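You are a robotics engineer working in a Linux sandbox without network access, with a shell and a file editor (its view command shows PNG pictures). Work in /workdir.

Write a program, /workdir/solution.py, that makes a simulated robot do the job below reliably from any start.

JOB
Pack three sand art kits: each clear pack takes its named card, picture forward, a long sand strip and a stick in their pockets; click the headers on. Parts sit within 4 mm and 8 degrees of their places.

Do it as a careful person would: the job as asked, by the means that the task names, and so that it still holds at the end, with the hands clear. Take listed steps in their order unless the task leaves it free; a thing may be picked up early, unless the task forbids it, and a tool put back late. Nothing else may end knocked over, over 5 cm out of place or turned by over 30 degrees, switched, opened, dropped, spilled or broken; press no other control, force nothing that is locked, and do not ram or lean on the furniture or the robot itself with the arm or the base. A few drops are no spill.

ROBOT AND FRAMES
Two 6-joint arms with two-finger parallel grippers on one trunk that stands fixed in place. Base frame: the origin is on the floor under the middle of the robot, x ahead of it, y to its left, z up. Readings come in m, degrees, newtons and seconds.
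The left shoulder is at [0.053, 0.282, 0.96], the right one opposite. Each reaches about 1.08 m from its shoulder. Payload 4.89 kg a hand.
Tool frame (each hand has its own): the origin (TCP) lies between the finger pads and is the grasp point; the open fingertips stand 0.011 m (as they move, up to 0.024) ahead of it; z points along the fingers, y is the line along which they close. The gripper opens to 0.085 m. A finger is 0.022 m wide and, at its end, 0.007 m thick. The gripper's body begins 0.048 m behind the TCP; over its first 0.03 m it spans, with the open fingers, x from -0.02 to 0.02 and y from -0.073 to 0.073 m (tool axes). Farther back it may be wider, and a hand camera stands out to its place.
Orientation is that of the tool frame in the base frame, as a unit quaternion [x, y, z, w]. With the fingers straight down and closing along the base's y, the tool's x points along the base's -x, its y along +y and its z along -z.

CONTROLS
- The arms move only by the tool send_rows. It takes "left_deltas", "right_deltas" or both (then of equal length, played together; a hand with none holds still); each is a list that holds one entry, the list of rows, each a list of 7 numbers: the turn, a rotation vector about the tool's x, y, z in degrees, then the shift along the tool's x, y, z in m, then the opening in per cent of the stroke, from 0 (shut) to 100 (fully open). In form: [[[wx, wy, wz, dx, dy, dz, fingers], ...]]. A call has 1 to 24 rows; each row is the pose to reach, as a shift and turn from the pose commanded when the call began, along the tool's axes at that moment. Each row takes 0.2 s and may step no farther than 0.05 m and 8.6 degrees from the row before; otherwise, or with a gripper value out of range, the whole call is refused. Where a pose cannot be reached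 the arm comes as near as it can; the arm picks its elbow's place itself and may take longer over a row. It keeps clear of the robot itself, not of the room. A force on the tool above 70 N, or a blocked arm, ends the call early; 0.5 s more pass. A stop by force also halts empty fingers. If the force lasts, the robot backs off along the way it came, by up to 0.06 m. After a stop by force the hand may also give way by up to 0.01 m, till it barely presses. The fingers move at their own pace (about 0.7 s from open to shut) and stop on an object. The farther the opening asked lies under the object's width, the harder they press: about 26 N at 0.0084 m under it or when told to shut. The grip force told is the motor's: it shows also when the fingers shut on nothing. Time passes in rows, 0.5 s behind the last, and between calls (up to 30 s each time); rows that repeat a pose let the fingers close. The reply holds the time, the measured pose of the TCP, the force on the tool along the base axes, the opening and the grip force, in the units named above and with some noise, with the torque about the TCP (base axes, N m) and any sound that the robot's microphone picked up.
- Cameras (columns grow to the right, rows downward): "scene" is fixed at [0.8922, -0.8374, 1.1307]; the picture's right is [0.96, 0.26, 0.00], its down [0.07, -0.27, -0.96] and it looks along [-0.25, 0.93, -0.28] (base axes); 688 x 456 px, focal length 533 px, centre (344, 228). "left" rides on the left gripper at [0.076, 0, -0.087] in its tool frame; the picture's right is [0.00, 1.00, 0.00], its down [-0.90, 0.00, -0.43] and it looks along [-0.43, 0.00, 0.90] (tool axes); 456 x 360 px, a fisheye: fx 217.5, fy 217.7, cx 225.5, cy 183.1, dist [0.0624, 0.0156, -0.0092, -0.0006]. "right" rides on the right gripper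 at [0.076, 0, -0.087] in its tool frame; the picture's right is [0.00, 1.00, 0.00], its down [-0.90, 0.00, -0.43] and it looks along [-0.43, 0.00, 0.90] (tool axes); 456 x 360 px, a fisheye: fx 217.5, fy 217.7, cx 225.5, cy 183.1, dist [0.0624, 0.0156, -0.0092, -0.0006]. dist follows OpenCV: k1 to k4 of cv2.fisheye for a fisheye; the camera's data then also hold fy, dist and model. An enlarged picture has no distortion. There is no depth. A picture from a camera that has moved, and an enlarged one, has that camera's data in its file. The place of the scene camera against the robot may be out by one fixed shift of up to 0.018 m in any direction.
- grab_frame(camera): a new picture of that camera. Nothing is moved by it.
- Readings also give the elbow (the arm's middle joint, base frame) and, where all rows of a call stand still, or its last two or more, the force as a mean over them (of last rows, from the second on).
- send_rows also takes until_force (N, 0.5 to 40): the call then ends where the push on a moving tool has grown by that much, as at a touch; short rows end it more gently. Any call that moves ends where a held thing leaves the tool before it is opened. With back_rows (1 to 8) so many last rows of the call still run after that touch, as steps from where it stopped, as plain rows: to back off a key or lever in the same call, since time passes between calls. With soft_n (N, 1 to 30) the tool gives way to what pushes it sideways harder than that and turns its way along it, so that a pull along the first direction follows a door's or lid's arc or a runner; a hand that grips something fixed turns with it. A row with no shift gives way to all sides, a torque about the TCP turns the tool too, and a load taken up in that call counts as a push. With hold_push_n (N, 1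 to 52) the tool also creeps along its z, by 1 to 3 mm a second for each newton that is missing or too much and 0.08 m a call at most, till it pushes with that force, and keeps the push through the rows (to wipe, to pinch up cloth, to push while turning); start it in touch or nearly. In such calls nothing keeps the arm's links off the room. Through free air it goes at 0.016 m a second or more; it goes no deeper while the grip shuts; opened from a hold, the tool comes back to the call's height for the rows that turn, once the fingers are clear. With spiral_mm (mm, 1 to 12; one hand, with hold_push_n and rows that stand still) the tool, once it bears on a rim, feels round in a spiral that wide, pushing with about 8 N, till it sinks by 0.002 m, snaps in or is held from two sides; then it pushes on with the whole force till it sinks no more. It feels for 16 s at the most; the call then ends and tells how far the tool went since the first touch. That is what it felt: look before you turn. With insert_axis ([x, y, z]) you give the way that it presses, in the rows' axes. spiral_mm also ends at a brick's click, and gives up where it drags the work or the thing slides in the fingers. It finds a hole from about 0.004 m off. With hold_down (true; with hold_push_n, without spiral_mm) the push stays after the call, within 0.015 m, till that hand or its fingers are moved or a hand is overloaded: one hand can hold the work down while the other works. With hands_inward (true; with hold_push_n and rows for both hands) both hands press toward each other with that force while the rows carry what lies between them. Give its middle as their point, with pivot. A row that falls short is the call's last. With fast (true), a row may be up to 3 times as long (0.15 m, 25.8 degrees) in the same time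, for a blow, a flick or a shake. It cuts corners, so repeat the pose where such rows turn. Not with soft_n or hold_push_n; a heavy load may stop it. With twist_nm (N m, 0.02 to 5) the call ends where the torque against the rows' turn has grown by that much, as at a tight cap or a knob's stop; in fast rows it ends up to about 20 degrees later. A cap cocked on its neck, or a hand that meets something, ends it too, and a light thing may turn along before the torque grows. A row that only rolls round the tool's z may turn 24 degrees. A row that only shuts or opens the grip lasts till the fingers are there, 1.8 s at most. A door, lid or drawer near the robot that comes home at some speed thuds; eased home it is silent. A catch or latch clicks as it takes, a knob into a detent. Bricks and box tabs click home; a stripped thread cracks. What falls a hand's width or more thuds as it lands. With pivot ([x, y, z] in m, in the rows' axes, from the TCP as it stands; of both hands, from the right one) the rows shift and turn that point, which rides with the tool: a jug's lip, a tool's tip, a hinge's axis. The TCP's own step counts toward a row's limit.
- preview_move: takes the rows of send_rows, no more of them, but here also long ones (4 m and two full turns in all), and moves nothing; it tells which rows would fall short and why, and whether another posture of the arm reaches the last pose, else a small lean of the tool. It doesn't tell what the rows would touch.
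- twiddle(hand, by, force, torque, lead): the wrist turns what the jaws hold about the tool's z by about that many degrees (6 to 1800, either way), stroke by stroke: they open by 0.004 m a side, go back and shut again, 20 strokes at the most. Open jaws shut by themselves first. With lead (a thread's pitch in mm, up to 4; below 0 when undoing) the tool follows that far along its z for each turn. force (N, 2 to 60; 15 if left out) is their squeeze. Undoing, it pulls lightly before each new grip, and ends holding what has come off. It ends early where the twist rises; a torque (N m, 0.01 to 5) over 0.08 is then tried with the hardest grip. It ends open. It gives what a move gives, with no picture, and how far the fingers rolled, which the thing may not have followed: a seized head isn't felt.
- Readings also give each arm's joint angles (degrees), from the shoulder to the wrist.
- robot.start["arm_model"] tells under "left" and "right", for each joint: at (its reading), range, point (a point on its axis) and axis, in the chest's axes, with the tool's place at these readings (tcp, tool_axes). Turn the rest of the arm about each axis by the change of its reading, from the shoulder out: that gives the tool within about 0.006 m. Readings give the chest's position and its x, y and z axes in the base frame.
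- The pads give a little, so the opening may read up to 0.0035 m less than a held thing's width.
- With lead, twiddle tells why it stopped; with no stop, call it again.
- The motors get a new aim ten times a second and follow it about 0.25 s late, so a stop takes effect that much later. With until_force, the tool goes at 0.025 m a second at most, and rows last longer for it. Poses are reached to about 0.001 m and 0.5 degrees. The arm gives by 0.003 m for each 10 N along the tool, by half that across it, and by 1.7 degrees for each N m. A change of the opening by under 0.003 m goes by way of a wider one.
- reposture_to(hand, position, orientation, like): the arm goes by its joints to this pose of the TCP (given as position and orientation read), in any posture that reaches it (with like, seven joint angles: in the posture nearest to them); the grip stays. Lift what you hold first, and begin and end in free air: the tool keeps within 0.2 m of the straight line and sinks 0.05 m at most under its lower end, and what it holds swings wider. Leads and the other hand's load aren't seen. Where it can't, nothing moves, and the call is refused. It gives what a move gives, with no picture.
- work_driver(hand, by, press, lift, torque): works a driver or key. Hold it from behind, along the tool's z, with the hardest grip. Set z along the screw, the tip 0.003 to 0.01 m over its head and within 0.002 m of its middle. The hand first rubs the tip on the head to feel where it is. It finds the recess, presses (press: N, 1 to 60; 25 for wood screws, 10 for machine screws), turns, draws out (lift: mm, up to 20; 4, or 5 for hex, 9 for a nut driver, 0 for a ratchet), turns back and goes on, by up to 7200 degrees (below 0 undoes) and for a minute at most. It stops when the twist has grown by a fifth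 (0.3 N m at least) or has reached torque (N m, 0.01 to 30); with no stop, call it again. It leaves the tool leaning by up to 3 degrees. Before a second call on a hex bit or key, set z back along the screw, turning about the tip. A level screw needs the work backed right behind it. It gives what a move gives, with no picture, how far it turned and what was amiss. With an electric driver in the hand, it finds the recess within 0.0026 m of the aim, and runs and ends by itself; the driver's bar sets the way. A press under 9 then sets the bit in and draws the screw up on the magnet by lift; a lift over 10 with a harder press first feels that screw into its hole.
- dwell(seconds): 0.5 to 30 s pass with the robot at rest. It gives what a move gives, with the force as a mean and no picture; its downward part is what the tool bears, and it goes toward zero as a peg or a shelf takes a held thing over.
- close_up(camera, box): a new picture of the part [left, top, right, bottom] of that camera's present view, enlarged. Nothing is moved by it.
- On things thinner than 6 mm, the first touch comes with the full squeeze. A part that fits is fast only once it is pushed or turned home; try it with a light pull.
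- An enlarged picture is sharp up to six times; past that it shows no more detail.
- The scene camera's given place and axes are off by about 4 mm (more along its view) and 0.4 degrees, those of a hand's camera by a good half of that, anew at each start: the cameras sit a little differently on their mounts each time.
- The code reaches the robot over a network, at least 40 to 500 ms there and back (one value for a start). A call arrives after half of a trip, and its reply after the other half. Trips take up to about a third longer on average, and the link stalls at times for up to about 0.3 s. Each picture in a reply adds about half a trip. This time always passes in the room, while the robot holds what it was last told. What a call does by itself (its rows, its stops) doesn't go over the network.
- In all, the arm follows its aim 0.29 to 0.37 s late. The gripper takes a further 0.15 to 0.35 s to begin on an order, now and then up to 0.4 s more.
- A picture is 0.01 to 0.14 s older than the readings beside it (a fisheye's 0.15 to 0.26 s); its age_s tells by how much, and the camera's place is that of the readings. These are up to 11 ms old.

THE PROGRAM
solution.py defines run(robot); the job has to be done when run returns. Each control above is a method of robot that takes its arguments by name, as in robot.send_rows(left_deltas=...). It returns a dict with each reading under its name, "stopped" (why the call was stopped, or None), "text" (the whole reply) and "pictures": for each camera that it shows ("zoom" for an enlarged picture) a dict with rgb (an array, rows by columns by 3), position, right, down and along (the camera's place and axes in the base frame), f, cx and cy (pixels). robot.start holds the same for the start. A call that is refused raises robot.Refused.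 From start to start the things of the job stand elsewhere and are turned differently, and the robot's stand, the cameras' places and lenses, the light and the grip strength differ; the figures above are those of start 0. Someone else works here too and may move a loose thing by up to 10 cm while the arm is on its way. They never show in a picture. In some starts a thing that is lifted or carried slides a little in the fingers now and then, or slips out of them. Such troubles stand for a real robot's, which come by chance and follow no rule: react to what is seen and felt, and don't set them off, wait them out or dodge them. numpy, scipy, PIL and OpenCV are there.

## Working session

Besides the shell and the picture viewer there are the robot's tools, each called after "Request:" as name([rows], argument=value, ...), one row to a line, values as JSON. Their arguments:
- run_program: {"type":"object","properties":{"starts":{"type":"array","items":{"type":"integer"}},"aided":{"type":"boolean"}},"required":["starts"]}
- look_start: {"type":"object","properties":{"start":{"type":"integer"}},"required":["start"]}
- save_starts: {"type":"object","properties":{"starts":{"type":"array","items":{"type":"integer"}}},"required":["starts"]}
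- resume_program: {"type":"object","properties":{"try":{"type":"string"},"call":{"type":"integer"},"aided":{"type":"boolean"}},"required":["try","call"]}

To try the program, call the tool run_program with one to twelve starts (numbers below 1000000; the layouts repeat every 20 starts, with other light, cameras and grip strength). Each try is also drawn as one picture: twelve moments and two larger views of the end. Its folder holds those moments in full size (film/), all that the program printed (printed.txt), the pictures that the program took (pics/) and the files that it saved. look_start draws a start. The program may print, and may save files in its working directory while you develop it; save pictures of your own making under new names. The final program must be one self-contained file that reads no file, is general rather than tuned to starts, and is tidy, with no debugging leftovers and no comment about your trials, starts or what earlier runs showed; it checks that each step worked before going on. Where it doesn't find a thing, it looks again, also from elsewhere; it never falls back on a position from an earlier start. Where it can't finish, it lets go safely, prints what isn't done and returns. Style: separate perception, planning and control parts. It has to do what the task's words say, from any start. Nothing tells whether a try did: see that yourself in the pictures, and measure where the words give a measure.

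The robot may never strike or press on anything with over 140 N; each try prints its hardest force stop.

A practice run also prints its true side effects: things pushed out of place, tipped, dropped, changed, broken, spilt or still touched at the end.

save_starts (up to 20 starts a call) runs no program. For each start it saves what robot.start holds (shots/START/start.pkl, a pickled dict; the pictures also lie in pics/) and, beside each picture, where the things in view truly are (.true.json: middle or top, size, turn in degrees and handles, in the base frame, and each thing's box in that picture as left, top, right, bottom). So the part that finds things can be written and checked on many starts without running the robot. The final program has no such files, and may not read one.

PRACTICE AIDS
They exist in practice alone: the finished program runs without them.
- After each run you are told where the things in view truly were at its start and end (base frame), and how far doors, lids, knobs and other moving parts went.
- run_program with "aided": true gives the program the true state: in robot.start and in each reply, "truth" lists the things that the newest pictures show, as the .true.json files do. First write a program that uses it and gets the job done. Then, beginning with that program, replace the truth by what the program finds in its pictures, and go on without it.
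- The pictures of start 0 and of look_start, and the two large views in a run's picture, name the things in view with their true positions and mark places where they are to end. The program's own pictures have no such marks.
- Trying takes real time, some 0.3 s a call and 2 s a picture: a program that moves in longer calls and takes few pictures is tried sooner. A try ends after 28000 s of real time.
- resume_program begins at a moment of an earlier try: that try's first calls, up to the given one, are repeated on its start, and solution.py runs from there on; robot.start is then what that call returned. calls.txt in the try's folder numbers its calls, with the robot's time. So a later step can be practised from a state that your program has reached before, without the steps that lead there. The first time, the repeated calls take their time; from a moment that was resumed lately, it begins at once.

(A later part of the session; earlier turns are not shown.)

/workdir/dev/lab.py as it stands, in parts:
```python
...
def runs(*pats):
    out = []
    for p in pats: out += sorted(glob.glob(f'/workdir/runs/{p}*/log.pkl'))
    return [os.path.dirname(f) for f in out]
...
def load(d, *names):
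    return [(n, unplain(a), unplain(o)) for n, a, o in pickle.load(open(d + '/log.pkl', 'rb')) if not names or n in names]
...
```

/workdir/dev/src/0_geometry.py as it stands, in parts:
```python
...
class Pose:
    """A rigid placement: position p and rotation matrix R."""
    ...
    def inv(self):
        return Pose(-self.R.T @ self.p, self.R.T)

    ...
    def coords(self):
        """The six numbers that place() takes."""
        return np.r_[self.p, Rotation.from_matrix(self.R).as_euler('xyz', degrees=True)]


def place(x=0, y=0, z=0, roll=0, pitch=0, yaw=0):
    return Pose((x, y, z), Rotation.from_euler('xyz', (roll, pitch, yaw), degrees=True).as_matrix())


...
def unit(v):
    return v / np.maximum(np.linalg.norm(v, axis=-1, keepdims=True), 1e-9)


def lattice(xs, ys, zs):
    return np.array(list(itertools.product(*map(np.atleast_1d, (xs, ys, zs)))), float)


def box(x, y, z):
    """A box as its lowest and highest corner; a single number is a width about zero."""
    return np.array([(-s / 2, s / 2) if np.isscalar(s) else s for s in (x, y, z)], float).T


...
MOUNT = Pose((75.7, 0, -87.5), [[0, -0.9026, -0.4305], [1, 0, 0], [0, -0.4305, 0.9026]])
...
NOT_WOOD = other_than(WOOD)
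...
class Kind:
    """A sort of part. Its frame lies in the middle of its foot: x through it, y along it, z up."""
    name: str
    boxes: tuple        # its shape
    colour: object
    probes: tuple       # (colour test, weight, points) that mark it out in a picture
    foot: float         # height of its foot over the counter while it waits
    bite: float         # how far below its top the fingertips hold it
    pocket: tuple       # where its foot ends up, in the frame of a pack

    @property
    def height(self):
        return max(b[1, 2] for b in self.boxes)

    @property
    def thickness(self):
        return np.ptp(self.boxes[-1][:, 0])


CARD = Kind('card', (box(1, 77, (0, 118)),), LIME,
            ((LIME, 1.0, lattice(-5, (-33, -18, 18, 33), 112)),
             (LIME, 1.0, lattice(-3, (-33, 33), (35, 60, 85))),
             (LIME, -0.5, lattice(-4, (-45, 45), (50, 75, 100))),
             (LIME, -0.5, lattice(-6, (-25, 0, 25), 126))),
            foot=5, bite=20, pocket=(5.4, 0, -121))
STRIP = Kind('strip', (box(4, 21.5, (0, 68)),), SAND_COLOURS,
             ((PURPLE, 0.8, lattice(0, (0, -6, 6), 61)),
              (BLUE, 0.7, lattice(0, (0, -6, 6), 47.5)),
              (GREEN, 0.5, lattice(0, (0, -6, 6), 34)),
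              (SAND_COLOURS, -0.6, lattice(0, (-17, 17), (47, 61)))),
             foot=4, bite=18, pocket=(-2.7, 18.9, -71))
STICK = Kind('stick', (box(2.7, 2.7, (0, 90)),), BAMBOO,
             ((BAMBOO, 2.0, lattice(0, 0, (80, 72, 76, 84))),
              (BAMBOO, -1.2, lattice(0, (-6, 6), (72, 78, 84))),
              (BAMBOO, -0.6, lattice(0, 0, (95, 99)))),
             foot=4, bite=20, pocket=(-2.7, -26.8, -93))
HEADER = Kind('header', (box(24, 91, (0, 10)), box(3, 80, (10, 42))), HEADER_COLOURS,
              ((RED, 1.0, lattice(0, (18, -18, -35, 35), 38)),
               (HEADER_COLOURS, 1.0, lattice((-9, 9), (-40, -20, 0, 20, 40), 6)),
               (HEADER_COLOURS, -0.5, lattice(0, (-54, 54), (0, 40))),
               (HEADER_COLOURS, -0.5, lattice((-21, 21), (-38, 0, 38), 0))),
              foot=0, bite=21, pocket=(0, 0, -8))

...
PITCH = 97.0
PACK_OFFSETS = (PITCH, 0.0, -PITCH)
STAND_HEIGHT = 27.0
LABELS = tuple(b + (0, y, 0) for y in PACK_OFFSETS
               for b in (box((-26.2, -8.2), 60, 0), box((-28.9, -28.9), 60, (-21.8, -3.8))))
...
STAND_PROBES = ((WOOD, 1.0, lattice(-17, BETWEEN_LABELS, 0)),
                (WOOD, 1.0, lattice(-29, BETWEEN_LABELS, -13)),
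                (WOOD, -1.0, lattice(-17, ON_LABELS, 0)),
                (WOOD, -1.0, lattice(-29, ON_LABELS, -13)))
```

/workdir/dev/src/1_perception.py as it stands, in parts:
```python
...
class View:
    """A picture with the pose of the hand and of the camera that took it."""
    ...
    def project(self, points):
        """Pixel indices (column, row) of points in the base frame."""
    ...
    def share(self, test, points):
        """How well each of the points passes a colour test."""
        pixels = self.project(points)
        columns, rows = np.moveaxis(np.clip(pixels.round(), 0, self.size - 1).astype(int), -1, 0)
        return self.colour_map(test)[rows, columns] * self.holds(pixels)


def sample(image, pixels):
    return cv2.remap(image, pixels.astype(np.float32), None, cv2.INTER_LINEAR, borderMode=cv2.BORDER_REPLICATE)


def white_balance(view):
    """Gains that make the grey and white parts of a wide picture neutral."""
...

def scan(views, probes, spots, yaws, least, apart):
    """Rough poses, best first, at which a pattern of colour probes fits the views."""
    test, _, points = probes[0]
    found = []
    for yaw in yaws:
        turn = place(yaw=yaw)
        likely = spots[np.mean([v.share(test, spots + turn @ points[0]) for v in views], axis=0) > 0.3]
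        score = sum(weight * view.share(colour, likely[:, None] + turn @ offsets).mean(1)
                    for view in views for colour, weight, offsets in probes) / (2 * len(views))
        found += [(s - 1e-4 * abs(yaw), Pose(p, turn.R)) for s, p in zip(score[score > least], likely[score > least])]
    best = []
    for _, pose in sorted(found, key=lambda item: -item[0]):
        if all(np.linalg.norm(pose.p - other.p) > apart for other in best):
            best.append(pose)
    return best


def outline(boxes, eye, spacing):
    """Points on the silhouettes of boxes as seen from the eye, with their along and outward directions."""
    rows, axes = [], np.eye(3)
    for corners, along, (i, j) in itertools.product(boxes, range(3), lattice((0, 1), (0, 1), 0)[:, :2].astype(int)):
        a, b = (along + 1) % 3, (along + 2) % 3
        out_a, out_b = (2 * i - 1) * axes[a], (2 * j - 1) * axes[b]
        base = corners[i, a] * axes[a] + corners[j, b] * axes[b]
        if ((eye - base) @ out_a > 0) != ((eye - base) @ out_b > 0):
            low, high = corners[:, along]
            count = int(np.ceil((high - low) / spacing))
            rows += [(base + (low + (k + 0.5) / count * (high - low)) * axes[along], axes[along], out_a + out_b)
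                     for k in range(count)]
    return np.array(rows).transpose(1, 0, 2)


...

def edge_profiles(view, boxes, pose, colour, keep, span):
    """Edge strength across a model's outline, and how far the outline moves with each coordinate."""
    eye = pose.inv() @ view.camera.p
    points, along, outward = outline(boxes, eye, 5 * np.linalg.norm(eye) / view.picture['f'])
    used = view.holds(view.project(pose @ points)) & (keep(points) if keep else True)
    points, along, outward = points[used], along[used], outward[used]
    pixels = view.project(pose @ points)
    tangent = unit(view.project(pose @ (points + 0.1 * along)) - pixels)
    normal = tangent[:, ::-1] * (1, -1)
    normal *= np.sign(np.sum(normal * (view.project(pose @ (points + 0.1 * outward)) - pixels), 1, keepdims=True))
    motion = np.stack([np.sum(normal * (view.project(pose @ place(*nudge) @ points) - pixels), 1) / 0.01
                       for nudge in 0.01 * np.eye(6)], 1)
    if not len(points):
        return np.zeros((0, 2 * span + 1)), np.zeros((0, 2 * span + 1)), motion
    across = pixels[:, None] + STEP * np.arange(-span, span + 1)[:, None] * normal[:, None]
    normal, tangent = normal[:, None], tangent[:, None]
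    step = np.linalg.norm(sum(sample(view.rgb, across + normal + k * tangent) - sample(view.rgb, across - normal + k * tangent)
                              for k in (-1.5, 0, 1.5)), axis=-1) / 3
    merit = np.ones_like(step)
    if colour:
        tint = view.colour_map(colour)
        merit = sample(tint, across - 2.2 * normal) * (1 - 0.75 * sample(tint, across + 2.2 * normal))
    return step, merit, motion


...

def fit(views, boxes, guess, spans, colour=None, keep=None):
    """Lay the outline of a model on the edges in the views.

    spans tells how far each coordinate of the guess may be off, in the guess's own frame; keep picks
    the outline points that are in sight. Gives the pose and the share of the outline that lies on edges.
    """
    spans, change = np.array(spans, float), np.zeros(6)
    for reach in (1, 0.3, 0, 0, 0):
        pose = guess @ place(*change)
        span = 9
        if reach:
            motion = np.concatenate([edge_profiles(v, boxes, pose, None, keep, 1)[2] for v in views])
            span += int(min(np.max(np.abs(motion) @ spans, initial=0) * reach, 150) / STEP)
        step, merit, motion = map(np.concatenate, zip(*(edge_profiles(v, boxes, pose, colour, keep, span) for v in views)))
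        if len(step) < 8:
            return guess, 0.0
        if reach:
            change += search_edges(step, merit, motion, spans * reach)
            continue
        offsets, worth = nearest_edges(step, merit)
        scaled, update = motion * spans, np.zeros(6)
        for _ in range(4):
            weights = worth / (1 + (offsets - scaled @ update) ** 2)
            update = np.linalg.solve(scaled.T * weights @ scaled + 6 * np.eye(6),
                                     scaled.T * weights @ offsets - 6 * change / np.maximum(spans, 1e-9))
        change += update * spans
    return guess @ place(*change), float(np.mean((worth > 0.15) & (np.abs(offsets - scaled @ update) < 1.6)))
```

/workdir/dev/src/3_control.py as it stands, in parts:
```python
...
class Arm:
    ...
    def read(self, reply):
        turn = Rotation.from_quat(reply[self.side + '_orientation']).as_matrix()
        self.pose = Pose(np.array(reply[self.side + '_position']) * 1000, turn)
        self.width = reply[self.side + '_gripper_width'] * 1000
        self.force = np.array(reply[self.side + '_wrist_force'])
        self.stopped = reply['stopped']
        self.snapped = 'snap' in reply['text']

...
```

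View /workdir/dev/m.png

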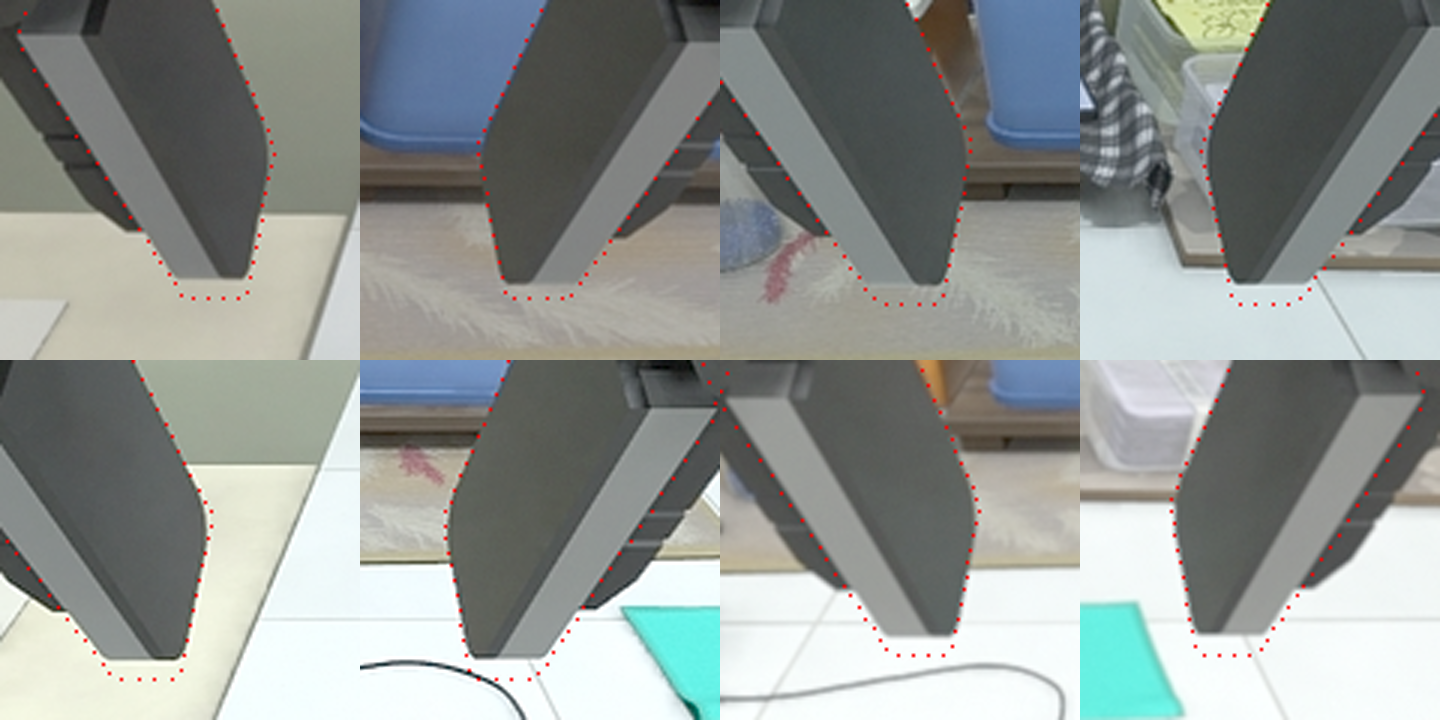

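```bash
cd /workdir; cat > /tmp/t3.py <<'E'
exec(open('dev/lab.py').read())
def cal(v,w,a,b,t,col):
    pads=(box(22,(w/2+a,w/2+b),(-26,t)),box(22,(-w/2-b,-w/2-a),(-26,t)))
    keep=lambda P:(P[:,2]<7)|(np.abs(P[:,0])<7)
    p,q=fit([v],pads,v.tool,(6,6,6,0,0,0),col,keep); return (v.tool.inv()@p),q
D=[]
for d in runs('012'):
    L=load(d); T=[a[0] for n,a,o in L if n=='truth'][0]
    st=[np.array(x['centre'])*1000 for x in T if 'fish' in x['name']][0]+(-3,-305,-37)
    for s in('left','right'):
        g=lambda k:[a for n,a,o in L if n==k and a[0]==s][0]
        D.append((st,white_balance(g('overview')[1]),g('fingers'),g('stand')[1]))
for a,b,t,col in ((0,7,11,None),(0,7.5,11,None),(0,7.5,11.5,None),(0,7,11,dark)):
    out=[]
    for st,G,f,sv in D:
        c,q=cal(f[1],f[2],a,b,t,col)
        v=View(sv.picture,sv.tool,c.inv()@MOUNT,G)
        p,_=fit([v],LABELS,Pose(st),(14,8,14,0,0,4),NOT_WOOD)
        out.append(np.r_[c.p,q,p.p-st])
    out=np.array(out); print(a,b,t,col); print(out if b==7.5 and t==11 else '',out.mean(0),out.std(0))
E
python3 /tmp/t3.py
```

```text
0 7 11 None
 [ 0.94 -0.17 -0.72  0.85  0.07 -0.02 -0.28] [2.01 1.74 2.09 0.05 0.82 0.69 0.65]
0 7.5 11 None
[[ 0.62  1.57  0.12  0.59 -2.36  0.67 -0.89]
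 [ 0.32 -1.38  1.04  0.76 -0.03  0.36 -0.43]
 [ 3.01  3.37 -3.33  0.74  0.67  0.23 -0.28]
 [-3.28  0.15  1.23  0.68 -0.24 -0.59 -0.56]
 [-1.4  -2.33  0.24  0.63 -0.22  0.71  0.23]
 [ 1.69 -1.27 -3.51  0.86 -0.5   0.31  0.34]
 [ 2.65 -1.2  -1.51  0.77 -0.34 -0.52  0.09]
 [-0.98 -0.3   0.99  0.73 -1.38 -1.32 -1.36]] [ 0.33 -0.17 -0.59  0.72 -0.55 -0.02 -0.36] [2.01 1.74 1.82 0.08 0.86 0.67 0.55]
0 7.5 11.5 None
 [ 0.4  -0.14 -1.    0.71 -0.35 -0.05 -0.72] [1.99 1.73 1.71 0.05 0.78 0.66 0.8 ]
0 7 11 <function dark at 0x7fd455c72480>
 [ 1.19 -0.17 -1.06  0.66  0.41 -0.02 -0.51] [1.94 1.74 1.95 0.12 0.85 0.67 0.65]
```

```bash
cd /workdir; python3 - <<'E'
import re
f='dev/src/1_perception.py'; s=open(f).read()
a=s.index('def scan('); b=s.index('def outline(')
s=s[:a]+'''def scan(views, probes, spots, yaws, least=0.45):
    """Rough poses, best first, at which a pattern of colour probes fits the views."""
    test, _, points = probes[0]
    likely = spots[np.max([v.share(test, spots + points.mean(0)) for v in views], axis=0) > 0.2]
    found = []
    for yaw in yaws:
        turn = place(yaw=yaw)
        score = sum(weight * view.share(colour, likely[:, None] + turn @ offsets).mean(1)
                    for view in views for colour, weight, offsets in probes) / (2 * len(views))
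        found += [(s - 1e-3 * abs(yaw), Pose(p, turn.R)) for s, p in zip(score[score > least], likely[score > least])]
    body = np.concatenate([offsets for _, weight, offsets in probes if weight > 0])
    claimed = [np.zeros(view.size[::-1], np.float32) for view in views]
    best = []
    for _, pose in sorted(found, key=lambda item: -item[0])[:4000]:
        pixels = [view.project(pose @ body) for view in views]
        if np.mean([sample(mask, p[None]) for mask, p in zip(claimed, pixels)]) < 0.3:
            best.append(pose)
            for mask, p in zip(claimed, pixels):
                hull = cv2.convexHull(p.round().astype(np.int32))
                cv2.fillConvexPoly(mask, hull, 1)
                cv2.polylines(mask, [hull], True, 1, 1 + mask.shape[0] // 60)
    return best


'''+s[b:]
s=s.replace('''    spans, change = np.array(spans, float), np.zeros(6)
    for reach in''','''    spans, change = np.array(spans, float), np.zeros(6)
    points = outline(boxes, guess.inv() @ views[0].camera.p, 2)[0]
    pivot = Pose(points[keep(points)].mean(0))
    for reach in''')
s=s.replace("pose = guess @ place(*change)\n","pose = guess @ pivot @ place(*change) @ pivot.inv()\n")
s=s.replace("edge_profiles(v, boxes, pose, None, keep, 1)","edge_profiles(v, boxes, pose, pivot, None, keep, 1)")
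s=s.replace("        step, merit, motion = map(np.concatenate, zip(*(edge_profiles(v, boxes, pose, colour, keep, span) for v in views)))",
"        profiles = [edge_profiles(v, boxes, pose, pivot, colour, keep, span) for v in views]\n        step, merit, motion = map(np.concatenate, zip(*profiles))")
s=s.replace("def edge_profiles(view, boxes, pose, colour,","def edge_profiles(view, boxes, pose, pivot, colour,")
s=s.replace("view.project(pose @ place(*nudge) @ points) - pixels), 1) / 0.01\n                       for nudge in 0.01 * np.eye(6)], 1)",
 "view.project(pose @ pivot @ place(*nudge) @ (points - pivot.p)) - pixels), 1)\n                       for nudge in 0.01 * np.eye(6)], 1) / 0.01")
s=s.replace("& (keep(points) if keep else True)","& keep(points)")
s=s.replace("colour=None, keep=None):","colour=None, keep=lambda points: np.ones(len(points), bool)):")
s=s.replace("    return guess @ place(*change), float(np.mean((worth > 0.15) & (np.abs(offsets - scaled @ update) < 1.6)))",
"    support = np.mean((worth > 0.15) & (np.abs(offsets - scaled @ update) < 1.6))\n    return guess @ pivot @ place(*change) @ pivot.inv(), float(support)")
s+='''

def camera_mount(view, width):
    """Where the camera really sits on the hand, from the open finger pads in its picture; None if unclear."""
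    pads = [box(22, sorted((side * width / 2, side * (width / 2 + 7))), (-26, 11)) for side in (1, -1)]
    tool, support = fit([view], pads, view.tool, (6, 6, 6, 0, 0, 0), keep=lambda p: (p[:, 2] < 7) | (abs(p[:, 0]) < 7))
    return tool.inv() @ view.camera if support > 0.55 else None


def spot_stand(views):
    """Rough poses of the stand, anywhere within the arms' reach."""
    spots = lattice(np.arange(450, 1100, 7), np.arange(-600, 600, 7), np.arange(700, 900, 14))
    return scan(views, STAND_PROBES, spots, range(-18, 19, 6))


def measure_stand(view, rough):
    stand, support = fit([view], LABELS, rough, (20, 12, 20, 0, 0, 6), NOT_WOOD)
    return stand if support > 0.7 else None


def spot_parts(views, kind, stand, centre=(780, 0), reach=(340, 700), spacing=4):
    """Rough poses of the parts of a kind that wait on the counter about the centre."""
    xs, ys = (np.arange(c - r, c + r, spacing) for c, r in zip(centre, reach))
    yaw = stand.coords()[5]
    yaws = {HEADER: range(-90, 90, 10), CARD: (yaw - 15, yaw, yaw + 15)}.get(kind, (yaw,))
    return scan(views, kind.probes, lattice(xs, ys, stand.p[2] - STAND_HEIGHT + kind.foot), yaws)


def measure_part(views, kind, rough):
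    """The exact pose of a waiting part, or None if it is not there."""
    spans = {CARD: (8, 6, 1.5, 1, 5, 12), STRIP: (6, 6, 1.5, 1, 2, 8), STICK: (6, 6, 0, 5, 5, 0),
             HEADER: (9, 9, 1.5, 0, 0, 14)}[kind]
    hidden = 0 if kind is HEADER else 24
    pose, support = fit(views, kind.boxes, rough, spans, kind.colour, lambda p: p[:, 2] >= hidden)
    measure_part.support = support
    return pose if support > 0.35 else None
'''
open(f,'w').write(s)
E
cat > /tmp/t4.py <<'E'
exec(open('dev/lab.py').read())
import time
ims=[]
for d in runs('012'):
    L=load(d); T=[a[0] for n,a,o in L if n=='truth'][0]
    get=lambda n:[np.array(x['centre'])*1000 for x in T if n in x['name']]
    G={a[0]:white_balance(a[1]) for n,a,o in L if n=='overview'}
    M={a[0]:camera_mount(a[1],a[2]) for n,a,o in L if n=='fingers'}
    V={}
    for n,a,o in L:
        if n!='truth': V.setdefault(n,[]).append(View(a[1].picture,a[1].tool,M[a[0]],G[a[0]]))
    st=get('fish card')[0]+(-3,-305,-37); t=time.time()
    S=spot_stand(V['overview']); stand=measure_stand(V['stand'][0],S[0])
    print(d[-7:],len(S),stand.coords()-np.r_[st,0,0,0],round(time.time()-t,1))
    for kind,ov,vs,nm in ((CARD,0,[V['cards']],' card'),(STRIP,1,[V['block']],'strip'),(STICK,1,[V['block']],'stick'),(HEADER,1,[[v] for v in V['header']],'header')):
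        t=time.time()
        if kind is not STICK: S=spot_parts([V['overview'][ov]],kind,stand)
        print(' ',kind.name,'overview',len(S),end=' ')
        for k,v in enumerate(vs):
            c=np.mean([s.p[:2] for s in S[:3]],0) if kind is not HEADER else get('header')[k][:2]
            F=spot_parts(v,kind,stand,c,(150,150) if kind is not HEADER else (30,30),1.5 if kind is STICK else 3)
            for r in F:
                p=measure_part(v,kind,r)
                if p is None: print('None',round(measure_part.support,2),end=' '); continue
                m=p@[0,0,kind.height/2]; c=min(get(nm),key=lambda c:np.linalg.norm(c-m))
                print(np.r_[m-c,p.coords()[3:]].round(1),round(measure_part.support,2),end=' ')
        print(round(time.time()-t,1))
E
python3 /tmp/t4.py | sed 's/  */ /g'
```

```text
start13 3 [0.24 0.37 0.66 0. 0. 0.04] 5.9
 card overview 3 [-0.8 0.7 -1.4 0.3 -3.3 0.4] 0.99 [ 0.1 0.7 -1.7 0.3 -3.9 0.4] 0.98 [-1.5 0.6 -0.8 0.1 -2.9 0.3] 0.92 [-25.6 -15.9 0.6 0. -2.4 -8. ] 0.43 1.2
 strip overview 3 [-2. -1.7 0.9 -0.2 -0.1 -9.4] 0.64 [-1.8 -1. 0.2 -0.1 -0.1 -9.5] 0.67 [-1.3 -0.6 -0. -0.1 0. -9.1] 0.7 0.7
 stick overview 3 [-0.3 0.4 0.7 2.1 2.1 0. ] 0.94 [-0.5 0.3 0.7 2. 2. 0. ] 0.71 [ 17. -16.7 0.7 1.2 1.2 0. ] 0.62 [-0.7 0.6 0.7 2.1 2. 0. ] 0.71 [-7.6 7.2 0.7 -0.7 -0.5 0. ] 0.44 None 0.14 [-0.7 0.6 0.7 2.2 2. 0. ] 0.68 None 0.22 [ 1.4 -2.6 0.7 1.9 2.1 0. ] 0.61 None 0.29 [-1.3 1.4 0.7 -1.2 0.1 0. ] 0.57 [-18.9 18.4 0.7 0.5 -0.1 0. ] 0.39 None 0.29 None 0.23 None 0.2 None 0.22 None 0.2 None 0.16 None 0.16 None 0.15 [ 18. -17.7 0.7 -0.3 -0.3 0. ] 0.5 [-17.7 -6.3 0.7 2.2 1.3 0. ] 0.46 None 0.23 [-12.8 18.5 0.7 -0.5 1.1 0. ] 0.39 None 0.23 None 0.2 None 0.3 None 0.2 None 0.22 [-25.2 18.2 0.7 1.7 1.6 0. ] 0.54 None 0.21 None 0.23 None 0.15 None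 0.23 None 0.22 5.3
 header overview 3 [ 0.5 -0.1 1.1 0. 0. 0.9] 0.78 None 0.28 None 0.23 [0.1 0.5 1. 0. 0. 2.9] 0.82 None 0.21 [ 1. 0.2 0.3 0. 0. -24.3] 0.79 None 0.24 1.7
start16 1 [ 0.45 -0.64 -0.62 0. 0. 0.2 ] 3.0
 card overview 3 [ 0.3 0.5 -0.4 -0. -3.1 0.5] 1.0 [ 0.9 0.7 -0.1 0. -3.1 0.4] 0.99 [-0.1 0.2 -0.4 -0.2 -3. 0.4] 0.99 [ 0.4 0.5 -0.4 -0. -3.1 0.5] 1.0 [-0.1 0.2 -0.4 -0.1 -3.1 0.4] 0.99 0.8
 strip overview 3 [-1.7 1. -0.8 0.1 -0.1 10.5] 0.66 [-1.3 -1.9 -1.5 -0.2 -0.1 -9.7] 0.67 [-1.5 0.1 -1.4 0.2 0.1 11.1] 0.67 0.4
 stick overview 3 [-0.1 -0.5 -0.6 2. 1.7 0.2] 0.64 [-0. -0.5 -0.6 1.8 1.9 0.2] 0.93 None 0.34 [-0.3 -0.3 -0.6 2. 1.7 0.2] 0.64 [-0.8 0.5 -0.6 -3.4 -1.5 0.2] 0.53 None 0.28 None 0.3 [ 17.7 -18.1 -0.6 0.6 1.1 0.2] 0.57 None 0.3 None 0.15 None 0.25 None 0.21 [-0.3 -0.3 -0.6 2.2 1.8 0.2] 0.74 None 0.3 None 0.2 None 0.21 [ 6.9 -11.5 -0.6 -2.4 -0.7 0.2] 0.42 None 0.14 [-28.9 -12.1 -0.6 2.3 -0.1 0.2] 0.38 [-19.3 -8.2 -0.6 2. 1.2 0.2] 0.43 [-0.2 -0.5 -0.6 1.8 1.9 0.2] 0.93 None 0.14 None 0.12 None 0.15 None 0.16 None 0.25 None 0.18 [ 17.2 -17.6 -0.6 1.3 1.5 0.2] 0.57 [-18.4 17.2 -0.6 -0. -0.3 0.2] 0.37 None 0.29 None 0.22 None 0.22 None 0.25 2.9
 header overview 3 [ 0. 0.2 -1.2 0. 0. 5.2] 0.88 None 0.2 [ 0.1 -0.4 -0.8 0. 0. 2.9] 0.8 None 0.22 [ 0.1 -1.1 -1.4 0. 0. -18. ] 0.68 None 0.27 None 0.13 1.6
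_start3 1 [0.31 0.27 0. 0. 0. 0.04] 4.4
 card overview 3 [-0.4 0.7 -0.1 0.2 -2.5 0.1] 1.0 [-0.3 0.6 -0.3 0.3 -2.8 0.2] 1.0 [-0.3 0.9 0.3 0.1 -2.5 0. ] 0.99 [-0.3 0.6 -0.1 0.2 -2.7 0.2] 1.0 [-0.4 0.8 0.3 0.1 -2.6 0. ] 0.99 1.1
 strip overview 3 [ -1.6 -2. 0. -0.1 -0.1 -10.2] 0.62 [-1.4 -1.1 -0.4 -0.1 -0. -9.8] 0.7 [-0.9 -0.8 -0.5 -0. -0.1 -9.6] 0.64 0.6
 stick overview 3 [-0.1 0.4 0. 2. 2. 0. ] 0.94 [-0.3 0.4 0. 2.2 2. 0. ] 0.66 [-10.4 10.1 0. -1.5 -1. 0. ] 0.4 [-0.4 0.4 0. 1.7 1.5 0. ] 0.68 [-0.4 0.5 0. 1.8 1.6 0. ] 0.68 [-1.2 1.6 0. -2.4 -0.9 0. ] 0.56 [-5.3 3.9 0. -0.3 -0.6 0. ] 0.5 None 0.31 None 0.13 None 0.31 [-17.7 -6.4 0. 2.7 0.3 0. ] 0.46 None 0.2 [-25.5 18.2 0. 1.5 1.3 0. ] 0.49 [-18.8 18. 0. -0.1 0.7 0. ] 0.41 [ 17.5 -16.8 0. 1. 1.2 0. ] 0.62 None 0.33 None 0.19 None 0.12 [ 6.4 -9.8 0. -1. 0. 0. ] 0.41 None 0.3 None 0.25 None 0.21 None 0.18 None 0.23 None 0.24 None 0.19 None 0.32 None 0.16 None 0.24 None 0.22 [-0.2 0.4 0. 2. 2.1 0. ] 0.92 None 0.19 None 0.24 None 0.07 4.1
 header overview 3 [ 0.2 -0.1 0. 0. 0. -2.7] 0.96 None 0.25 [ 0. 0.2 0.3 0. 0. 12.4] 0.79 None 0.26 [ 0.8 -0. -0.1 0. 0. 1.5] 0.95 None 0.25 1.7
_start7 1 [-0.84 -1.36 -1.23 0. 0. -0.05] 3.9
 card overview 3 [-0.1 -0.4 -0.9 -0.1 -2.7 0.1] 1.0 [ 0.1 -0.4 -0.3 -0.2 -2.6 0.2] 1.0 [ 0.3 -0.1 -1.1 -0.1 -3. 0.3] 0.99 [-0.1 -0.4 -0.9 -0.1 -2.7 0.2] 1.0 [ 0.2 -0.1 -1.1 -0.1 -3.1 0.3] 0.99 1.1
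 strip overview 3 [-2. 0.7 -0.9 0.2 0.1 9.7] 0.64 [ -1.2 -2.4 -2. -0.2 -0.2 -10.2] 0.69 [-1.2 -0.6 -2.1 0.1 0.1 10.1] 0.68 0.6
 stick overview 3 [-0.1 -1.3 -1.2 1.8 2. -0. ] 0.93 [-0.4 -1. -1.2 2. 1.8 -0. ] 0.71 [-0.9 -0.7 -1.2 1.6 1.8 -0. ] 0.64 [-10.9 9.2 -1.2 -0.7 0.1 -0. ] 0.42 [-0.6 -1.2 -1.2 -1.6 -0.1 -0. ] 0.47 None 0.3 None 0.13 [ 17. -18.3 -1.2 1.3 1.5 -0. ] 0.61 None 0.32 None 0.2 [ 0.6 -3. -1.2 -1.7 -0.4 -0. ] 0.56 None 0.2 None 0.32 [-0.9 -0.7 -1.2 1.6 1.8 -0. ] 0.65 [-0.4 -1. -1.2 1.9 1.8 -0. ] 0.72 None 0.2 None 0.11 None 0.25 None 0.19 None 0.2 None 0.19 None 0.16 [ 17.3 -18.6 -1.2 0.9 1.2 -0. ] 0.59 [-26.3 -11.5 -1.2 2.2 0.6 -0. ] 0.4 [-0.2 -1.3 -1.2 1.7 2. -0. ] 0.93 None 0.23 None 0.25 None 0.3 None 0.2 None 0.27 None 0.28 None 0.2 [-18.4 16.8 -1.2 -0.6 -0. -0. ] 0.4 3.7
 header overview 3 [-0.1 -1.1 -1.1 0. 0. 30.1] 0.61 None 0.21 [-0.2 -0.8 -1.3 0. 0. 24.3] 0.56 None 0.16 [-0.8 -0.7 -1.3 0. 0. 29.5] 0.58 None 0.22 1.8
```

```bash
cd /workdir; python3 - <<'E'
f='dev/src/0_geometry.py'; s=open(f).read()
s=s.replace('''    foot: float         # height of its foot over the counter while it waits
''','''    foot: float         # height of its foot over the counter while it waits
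    play: tuple         # how far its waiting pose may differ from a rough find
    thickness: float    # between the finger pads
''')
s=s.replace('''
    @property
    def thickness(self):
        return np.ptp(self.boxes[-1][:, 0])
''','')
s=s.replace("foot=5, bite","foot=5, play=(8, 6, 1.5, 1, 5, 12), thickness=1, bite")
s=s.replace("foot=4, bite=18","foot=4, play=(6, 6, 1.5, 1, 2, 3), thickness=6, bite=18").replace("box(4, 21.5, (0, 68))","box(1, 21.5, (0, 68))")
s=s.replace("foot=4, bite=20","foot=4, play=(6, 6, 0, 5, 5, 0), thickness=3, bite=20")
s=s.replace("foot=0, bite","foot=0, play=(9, 9, 1.5, 0, 0, 14), thickness=3, bite")
s+='''
# A pack. Its frame lies in the middle of its rim's top face; it leans in the stand's slot.
PACK_IN_STAND = place(-3.4, 0, 104.8, pitch=-2)
PACK_ROCK_RADIUS = 116.0
RIM = box(18.4, 85.5, (-10, 0))
BACK_BOARD = box((7.2, 9.2), 85.5, (-126, 0))
'''
open(f,'w').write(s)
f='dev/src/1_perception.py'; s=open(f).read()
s=s.replace("if np.mean([sample(mask, p[None]) for mask, p in zip(claimed, pixels)]) < 0.3:","if max(sample(mask, p[None]).mean() for mask, p in zip(claimed, pixels)) < 0.35:")
a=s.index('def measure_part(')
s=s[:a]+'''def measure_parts(views, kind, roughs):
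    """The exact poses of those rough finds that are borne out by the views, the clearest first."""
    hidden = 0 if kind is HEADER else 24
    fits = [fit(views, kind.boxes, rough, kind.play, kind.colour, lambda p: p[:, 2] >= hidden) for rough in roughs[:8]]
    found = []
    for pose, support in sorted(fits, key=lambda item: -item[1]):
        if support > 0.48 and all(np.linalg.norm(pose.p - other.p) > 12 for other in found):
            found.append(pose)
    return found


def ink(view, corner, across, down, cells):
    """How dark the print is in each cell of a flat patch, with zero mean and unit length."""
    fine = 10 * np.array(cells)
    a, b = np.meshgrid(*((np.arange(n) + 0.5) / n for n in fine))
    patch = sample(view.rgb, view.project(corner + a[..., None] * across + b[..., None] * down))[..., :2].sum(-1)
    paper = cv2.morphologyEx(patch, cv2.MORPH_CLOSE, np.ones((15, 15), np.uint8))
    cell = cv2.resize(1 - patch / np.maximum(paper, 1), cells, interpolation=cv2.INTER_AREA).ravel()
    return unit(cell - cell.mean())


def label_ink(view, stand, offset):
    return ink(view, stand @ (-9.7, offset + 27, 0), stand.R @ (0, -54, 0), stand.R @ (-15, 0, 0), (18, 4))


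def card_ink(view, card):
    return ink(view, card @ (-0.5, 34, 113), card.R @ (0, -68, 0), card.R @ (0, 0, -87), (8, 10))


def name_prints(inks, known):
    """A different name for each print, from the known ones; None unless every match is clear."""
    digits = {name: np.array(list(text), float) for name, text in known.items()}
    match = [{name: seen @ unit(d - d.mean()) for name, d in digits.items()} for seen in inks]
    names = [max(scores, key=scores.get) for scores in match]
    clear = all(scores[name] > 0.5 for scores, name in zip(match, names))
    return names if clear and len(set(names)) == len(names) else None


def measure_from_front(view, kind, pack, part):
    """Seen level from the front: where a held part is in the pack's frame (sure in y, z and roll), or None."""
    rims = [b + (0, y, 0) for y in PACK_OFFSETS for b in (RIM, BACK_BOARD)]
    pack_seen, rim_support = fit([view], rims, pack, (1.5, 4, 3, 0.4, 0, 0), keep=lambda p: p[:, 2] > -30)
    part_seen, support = fit([view], kind.boxes, part, (0, 12, 14, 12, 0, 0), kind.colour,
                             lambda p: p[:, 2] < kind.height - 1.6 * kind.bite + 12 * (kind is HEADER))
    measure_from_front.dbg = pack_seen, rim_support, part_seen, support
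    return pack_seen.inv() @ part_seen if min(rim_support, support) > 0.3 else None


def measure_from_above(view, kind, pack, part):
    """Seen from the holding hand: the poses of the pack and of the held part (sure in x and yaw), or None."""
    boards = [BACK_BOARD + (0, y, 0) for y in np.arange(-2, 3) * PITCH]
    top_edge = lambda p: (p[:, 2] == 0) & (p[:, 0] == BACK_BOARD[1, 0])
    pack_seen, pack_support = fit([view], boards, pack, (9, 0, 0, 0, 0, 0.7), NOT_WOOD, top_edge)
    spans = {HEADER: (2, 0, 0, 0, 0, 1.5), CARD: (1.5, 0, 0, 0, 1, 0)}.get(kind, (1.5, 0, 0, 0, 0, 0))
    part_seen, support = fit([view], kind.boxes, part, spans, kind.colour, lambda p: p[:, 2] < 0.55 * kind.height)
    measure_from_above.dbg = pack_seen, pack_support, part_seen, support
    return (pack_seen, part_seen) if pack_support > 0.15 else None
'''
open(f,'w').write(s)
E
cat > /tmp/t5.py <<'E'
exec(open('dev/lab.py').read())
LI={};CI={}
for d in runs('012'):
    L=load(d); T=[a[0] for n,a,o in L if n=='truth'][0]
    get=lambda n:[np.array(x['centre'])*1000 for x in T if n in x['name']]
    G={a[0]:white_balance(a[1]) for n,a,o in L if n=='overview'}
    M={a[0]:camera_mount(a[1],a[2]) for n,a,o in L if n=='fingers'}
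    V={}
    for n,a,o in L:
        if n!='truth': V.setdefault(n,[]).append(View(a[1].picture,a[1].tool,M[a[0]],G[a[0]]))
    st=Pose(get('fish card')[0]+(-3,-305,-37))
    for v in V['stand']:
        stand=measure_stand(v,st)
        for nm,y in zip(('fish','car','deer'),PACK_OFFSETS): LI.setdefault(nm,[]).append(label_ink(v,stand,y))
    C=measure_parts(V['cards'],CARD,spot_parts(V['cards'],CARD,stand,get('fish')[0][:2],(150,150),3))
    C.sort(key=lambda p:-p.p[1])
    for nm,c in zip(('deer','fish','car'),C):
        for v in V['cards']: CI.setdefault(nm,[]).append(card_ink(v,c))
    for kind,nm in((STRIP,'strip'),(STICK,'stick')):
        R=spot_parts(V['block'],kind,stand,get('strip')[1][:2],(150,150),1.5 if kind is STICK else 3)
        P=measure_parts(V['block'],kind,R)
        print(nm,len(R),[np.r_[min((p@[0,0,kind.height/2]-c for c in get(nm)),key=np.linalg.norm)[:2],p.coords()[5]].round(1).tolist() for p in P])
for D in (LI,CI):
    K={}
    for nm,l in D.items():
        m=np.mean(l,0); K[nm]=''.join(str(int(round(x))) for x in 9*(m-m.min())/np.ptp(m))
    print(K)
    for nm,l in D.items():
        print(nm,{k:(round(min(x@unit(np.array(list(t),float)-np.array(list(t),float).mean()) for x in l),2),round(max(x@unit(np.array(list(t),float)-np.array(list(t),float).mean()) for x in l),2)) for k,t in K.items()})
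E
python3 /tmp/t5.py | sed 's/np.float64//g'
```

```text
strip 4 [[-0.0, 0.1, 0.1], [-0.5, 0.1, 0.4], [-0.6, 0.1, 0.4]]
stick 26 [[-0.3, 0.4, -0.0], [-0.5, 0.4, -0.0], [-0.8, 0.6, -0.0], [17.0, -16.6, -0.0]]
strip 4 [[-0.0, -0.8, 0.2], [0.3, -0.8, 0.3], [-0.2, -0.8, 0.5]]
stick 24 [[-0.0, -0.5, 0.3], [-0.1, -0.5, 0.3], [0.1, -0.9, 0.3]]
strip 4 [[-0.2, -0.1, -0.1], [0.2, 0.0, -0.7], [-0.3, -0.2, -0.0]]
stick 25 [[-0.1, 0.4, -0.5], [-0.3, 0.4, -0.5], [-0.3, 0.4, -0.5]]
strip 5 [[0.5, -1.4, -0.1], [-0.0, -1.3, -0.0], [-0.4, -1.1, 0.3]]
stick 27 [[-0.1, -1.3, 0.3], [-0.4, -1.0, 0.3], [-0.8, -0.8, 0.3], [16.8, -18.1, 0.3]]
{'fish': '113543525452514311004611828432937400004842822283927400002400525552504200', 'car': '111455215414654111002801117716529000002902267856675000000466261154216100', 'deer': '164515543555346551290468531753164291290568421742166750176516664565442161'}
fish {'fish': ((0.98), (0.99)), 'car': ((0.43), (0.48)), 'deer': ((-0.12), (-0.08))}
car {'fish': ((0.42), (0.5)), 'car': ((0.99), (0.99)), 'deer': ((-0.1), (-0.08))}
deer {'fish': ((-0.13), (-0.04)), 'car': ((-0.08), (-0.05)), 'deer': ((0.96), (0.99))}
{'deer': '00000033001000121550000095500000774554564155386300354643003546430026286312795456', 'fish': '00000000000021001457651036657770411555405435955564344384467684000146843024637552', 'car': '00004200000495100005487101634664274515605649332055664700363406300363366322265784'}
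deer {'deer': ((0.97), (0.99)), 'fish': ((0.23), (0.3)), 'car': ((0.07), (0.14))}
fish {'deer': ((0.24), (0.31)), 'fish': ((0.96), (0.99)), 'car': ((0.3), (0.36))}
car {'deer': ((0.06), (0.14)), 'fish': ((0.29), (0.35)), 'car': ((0.97), (0.99))}
```

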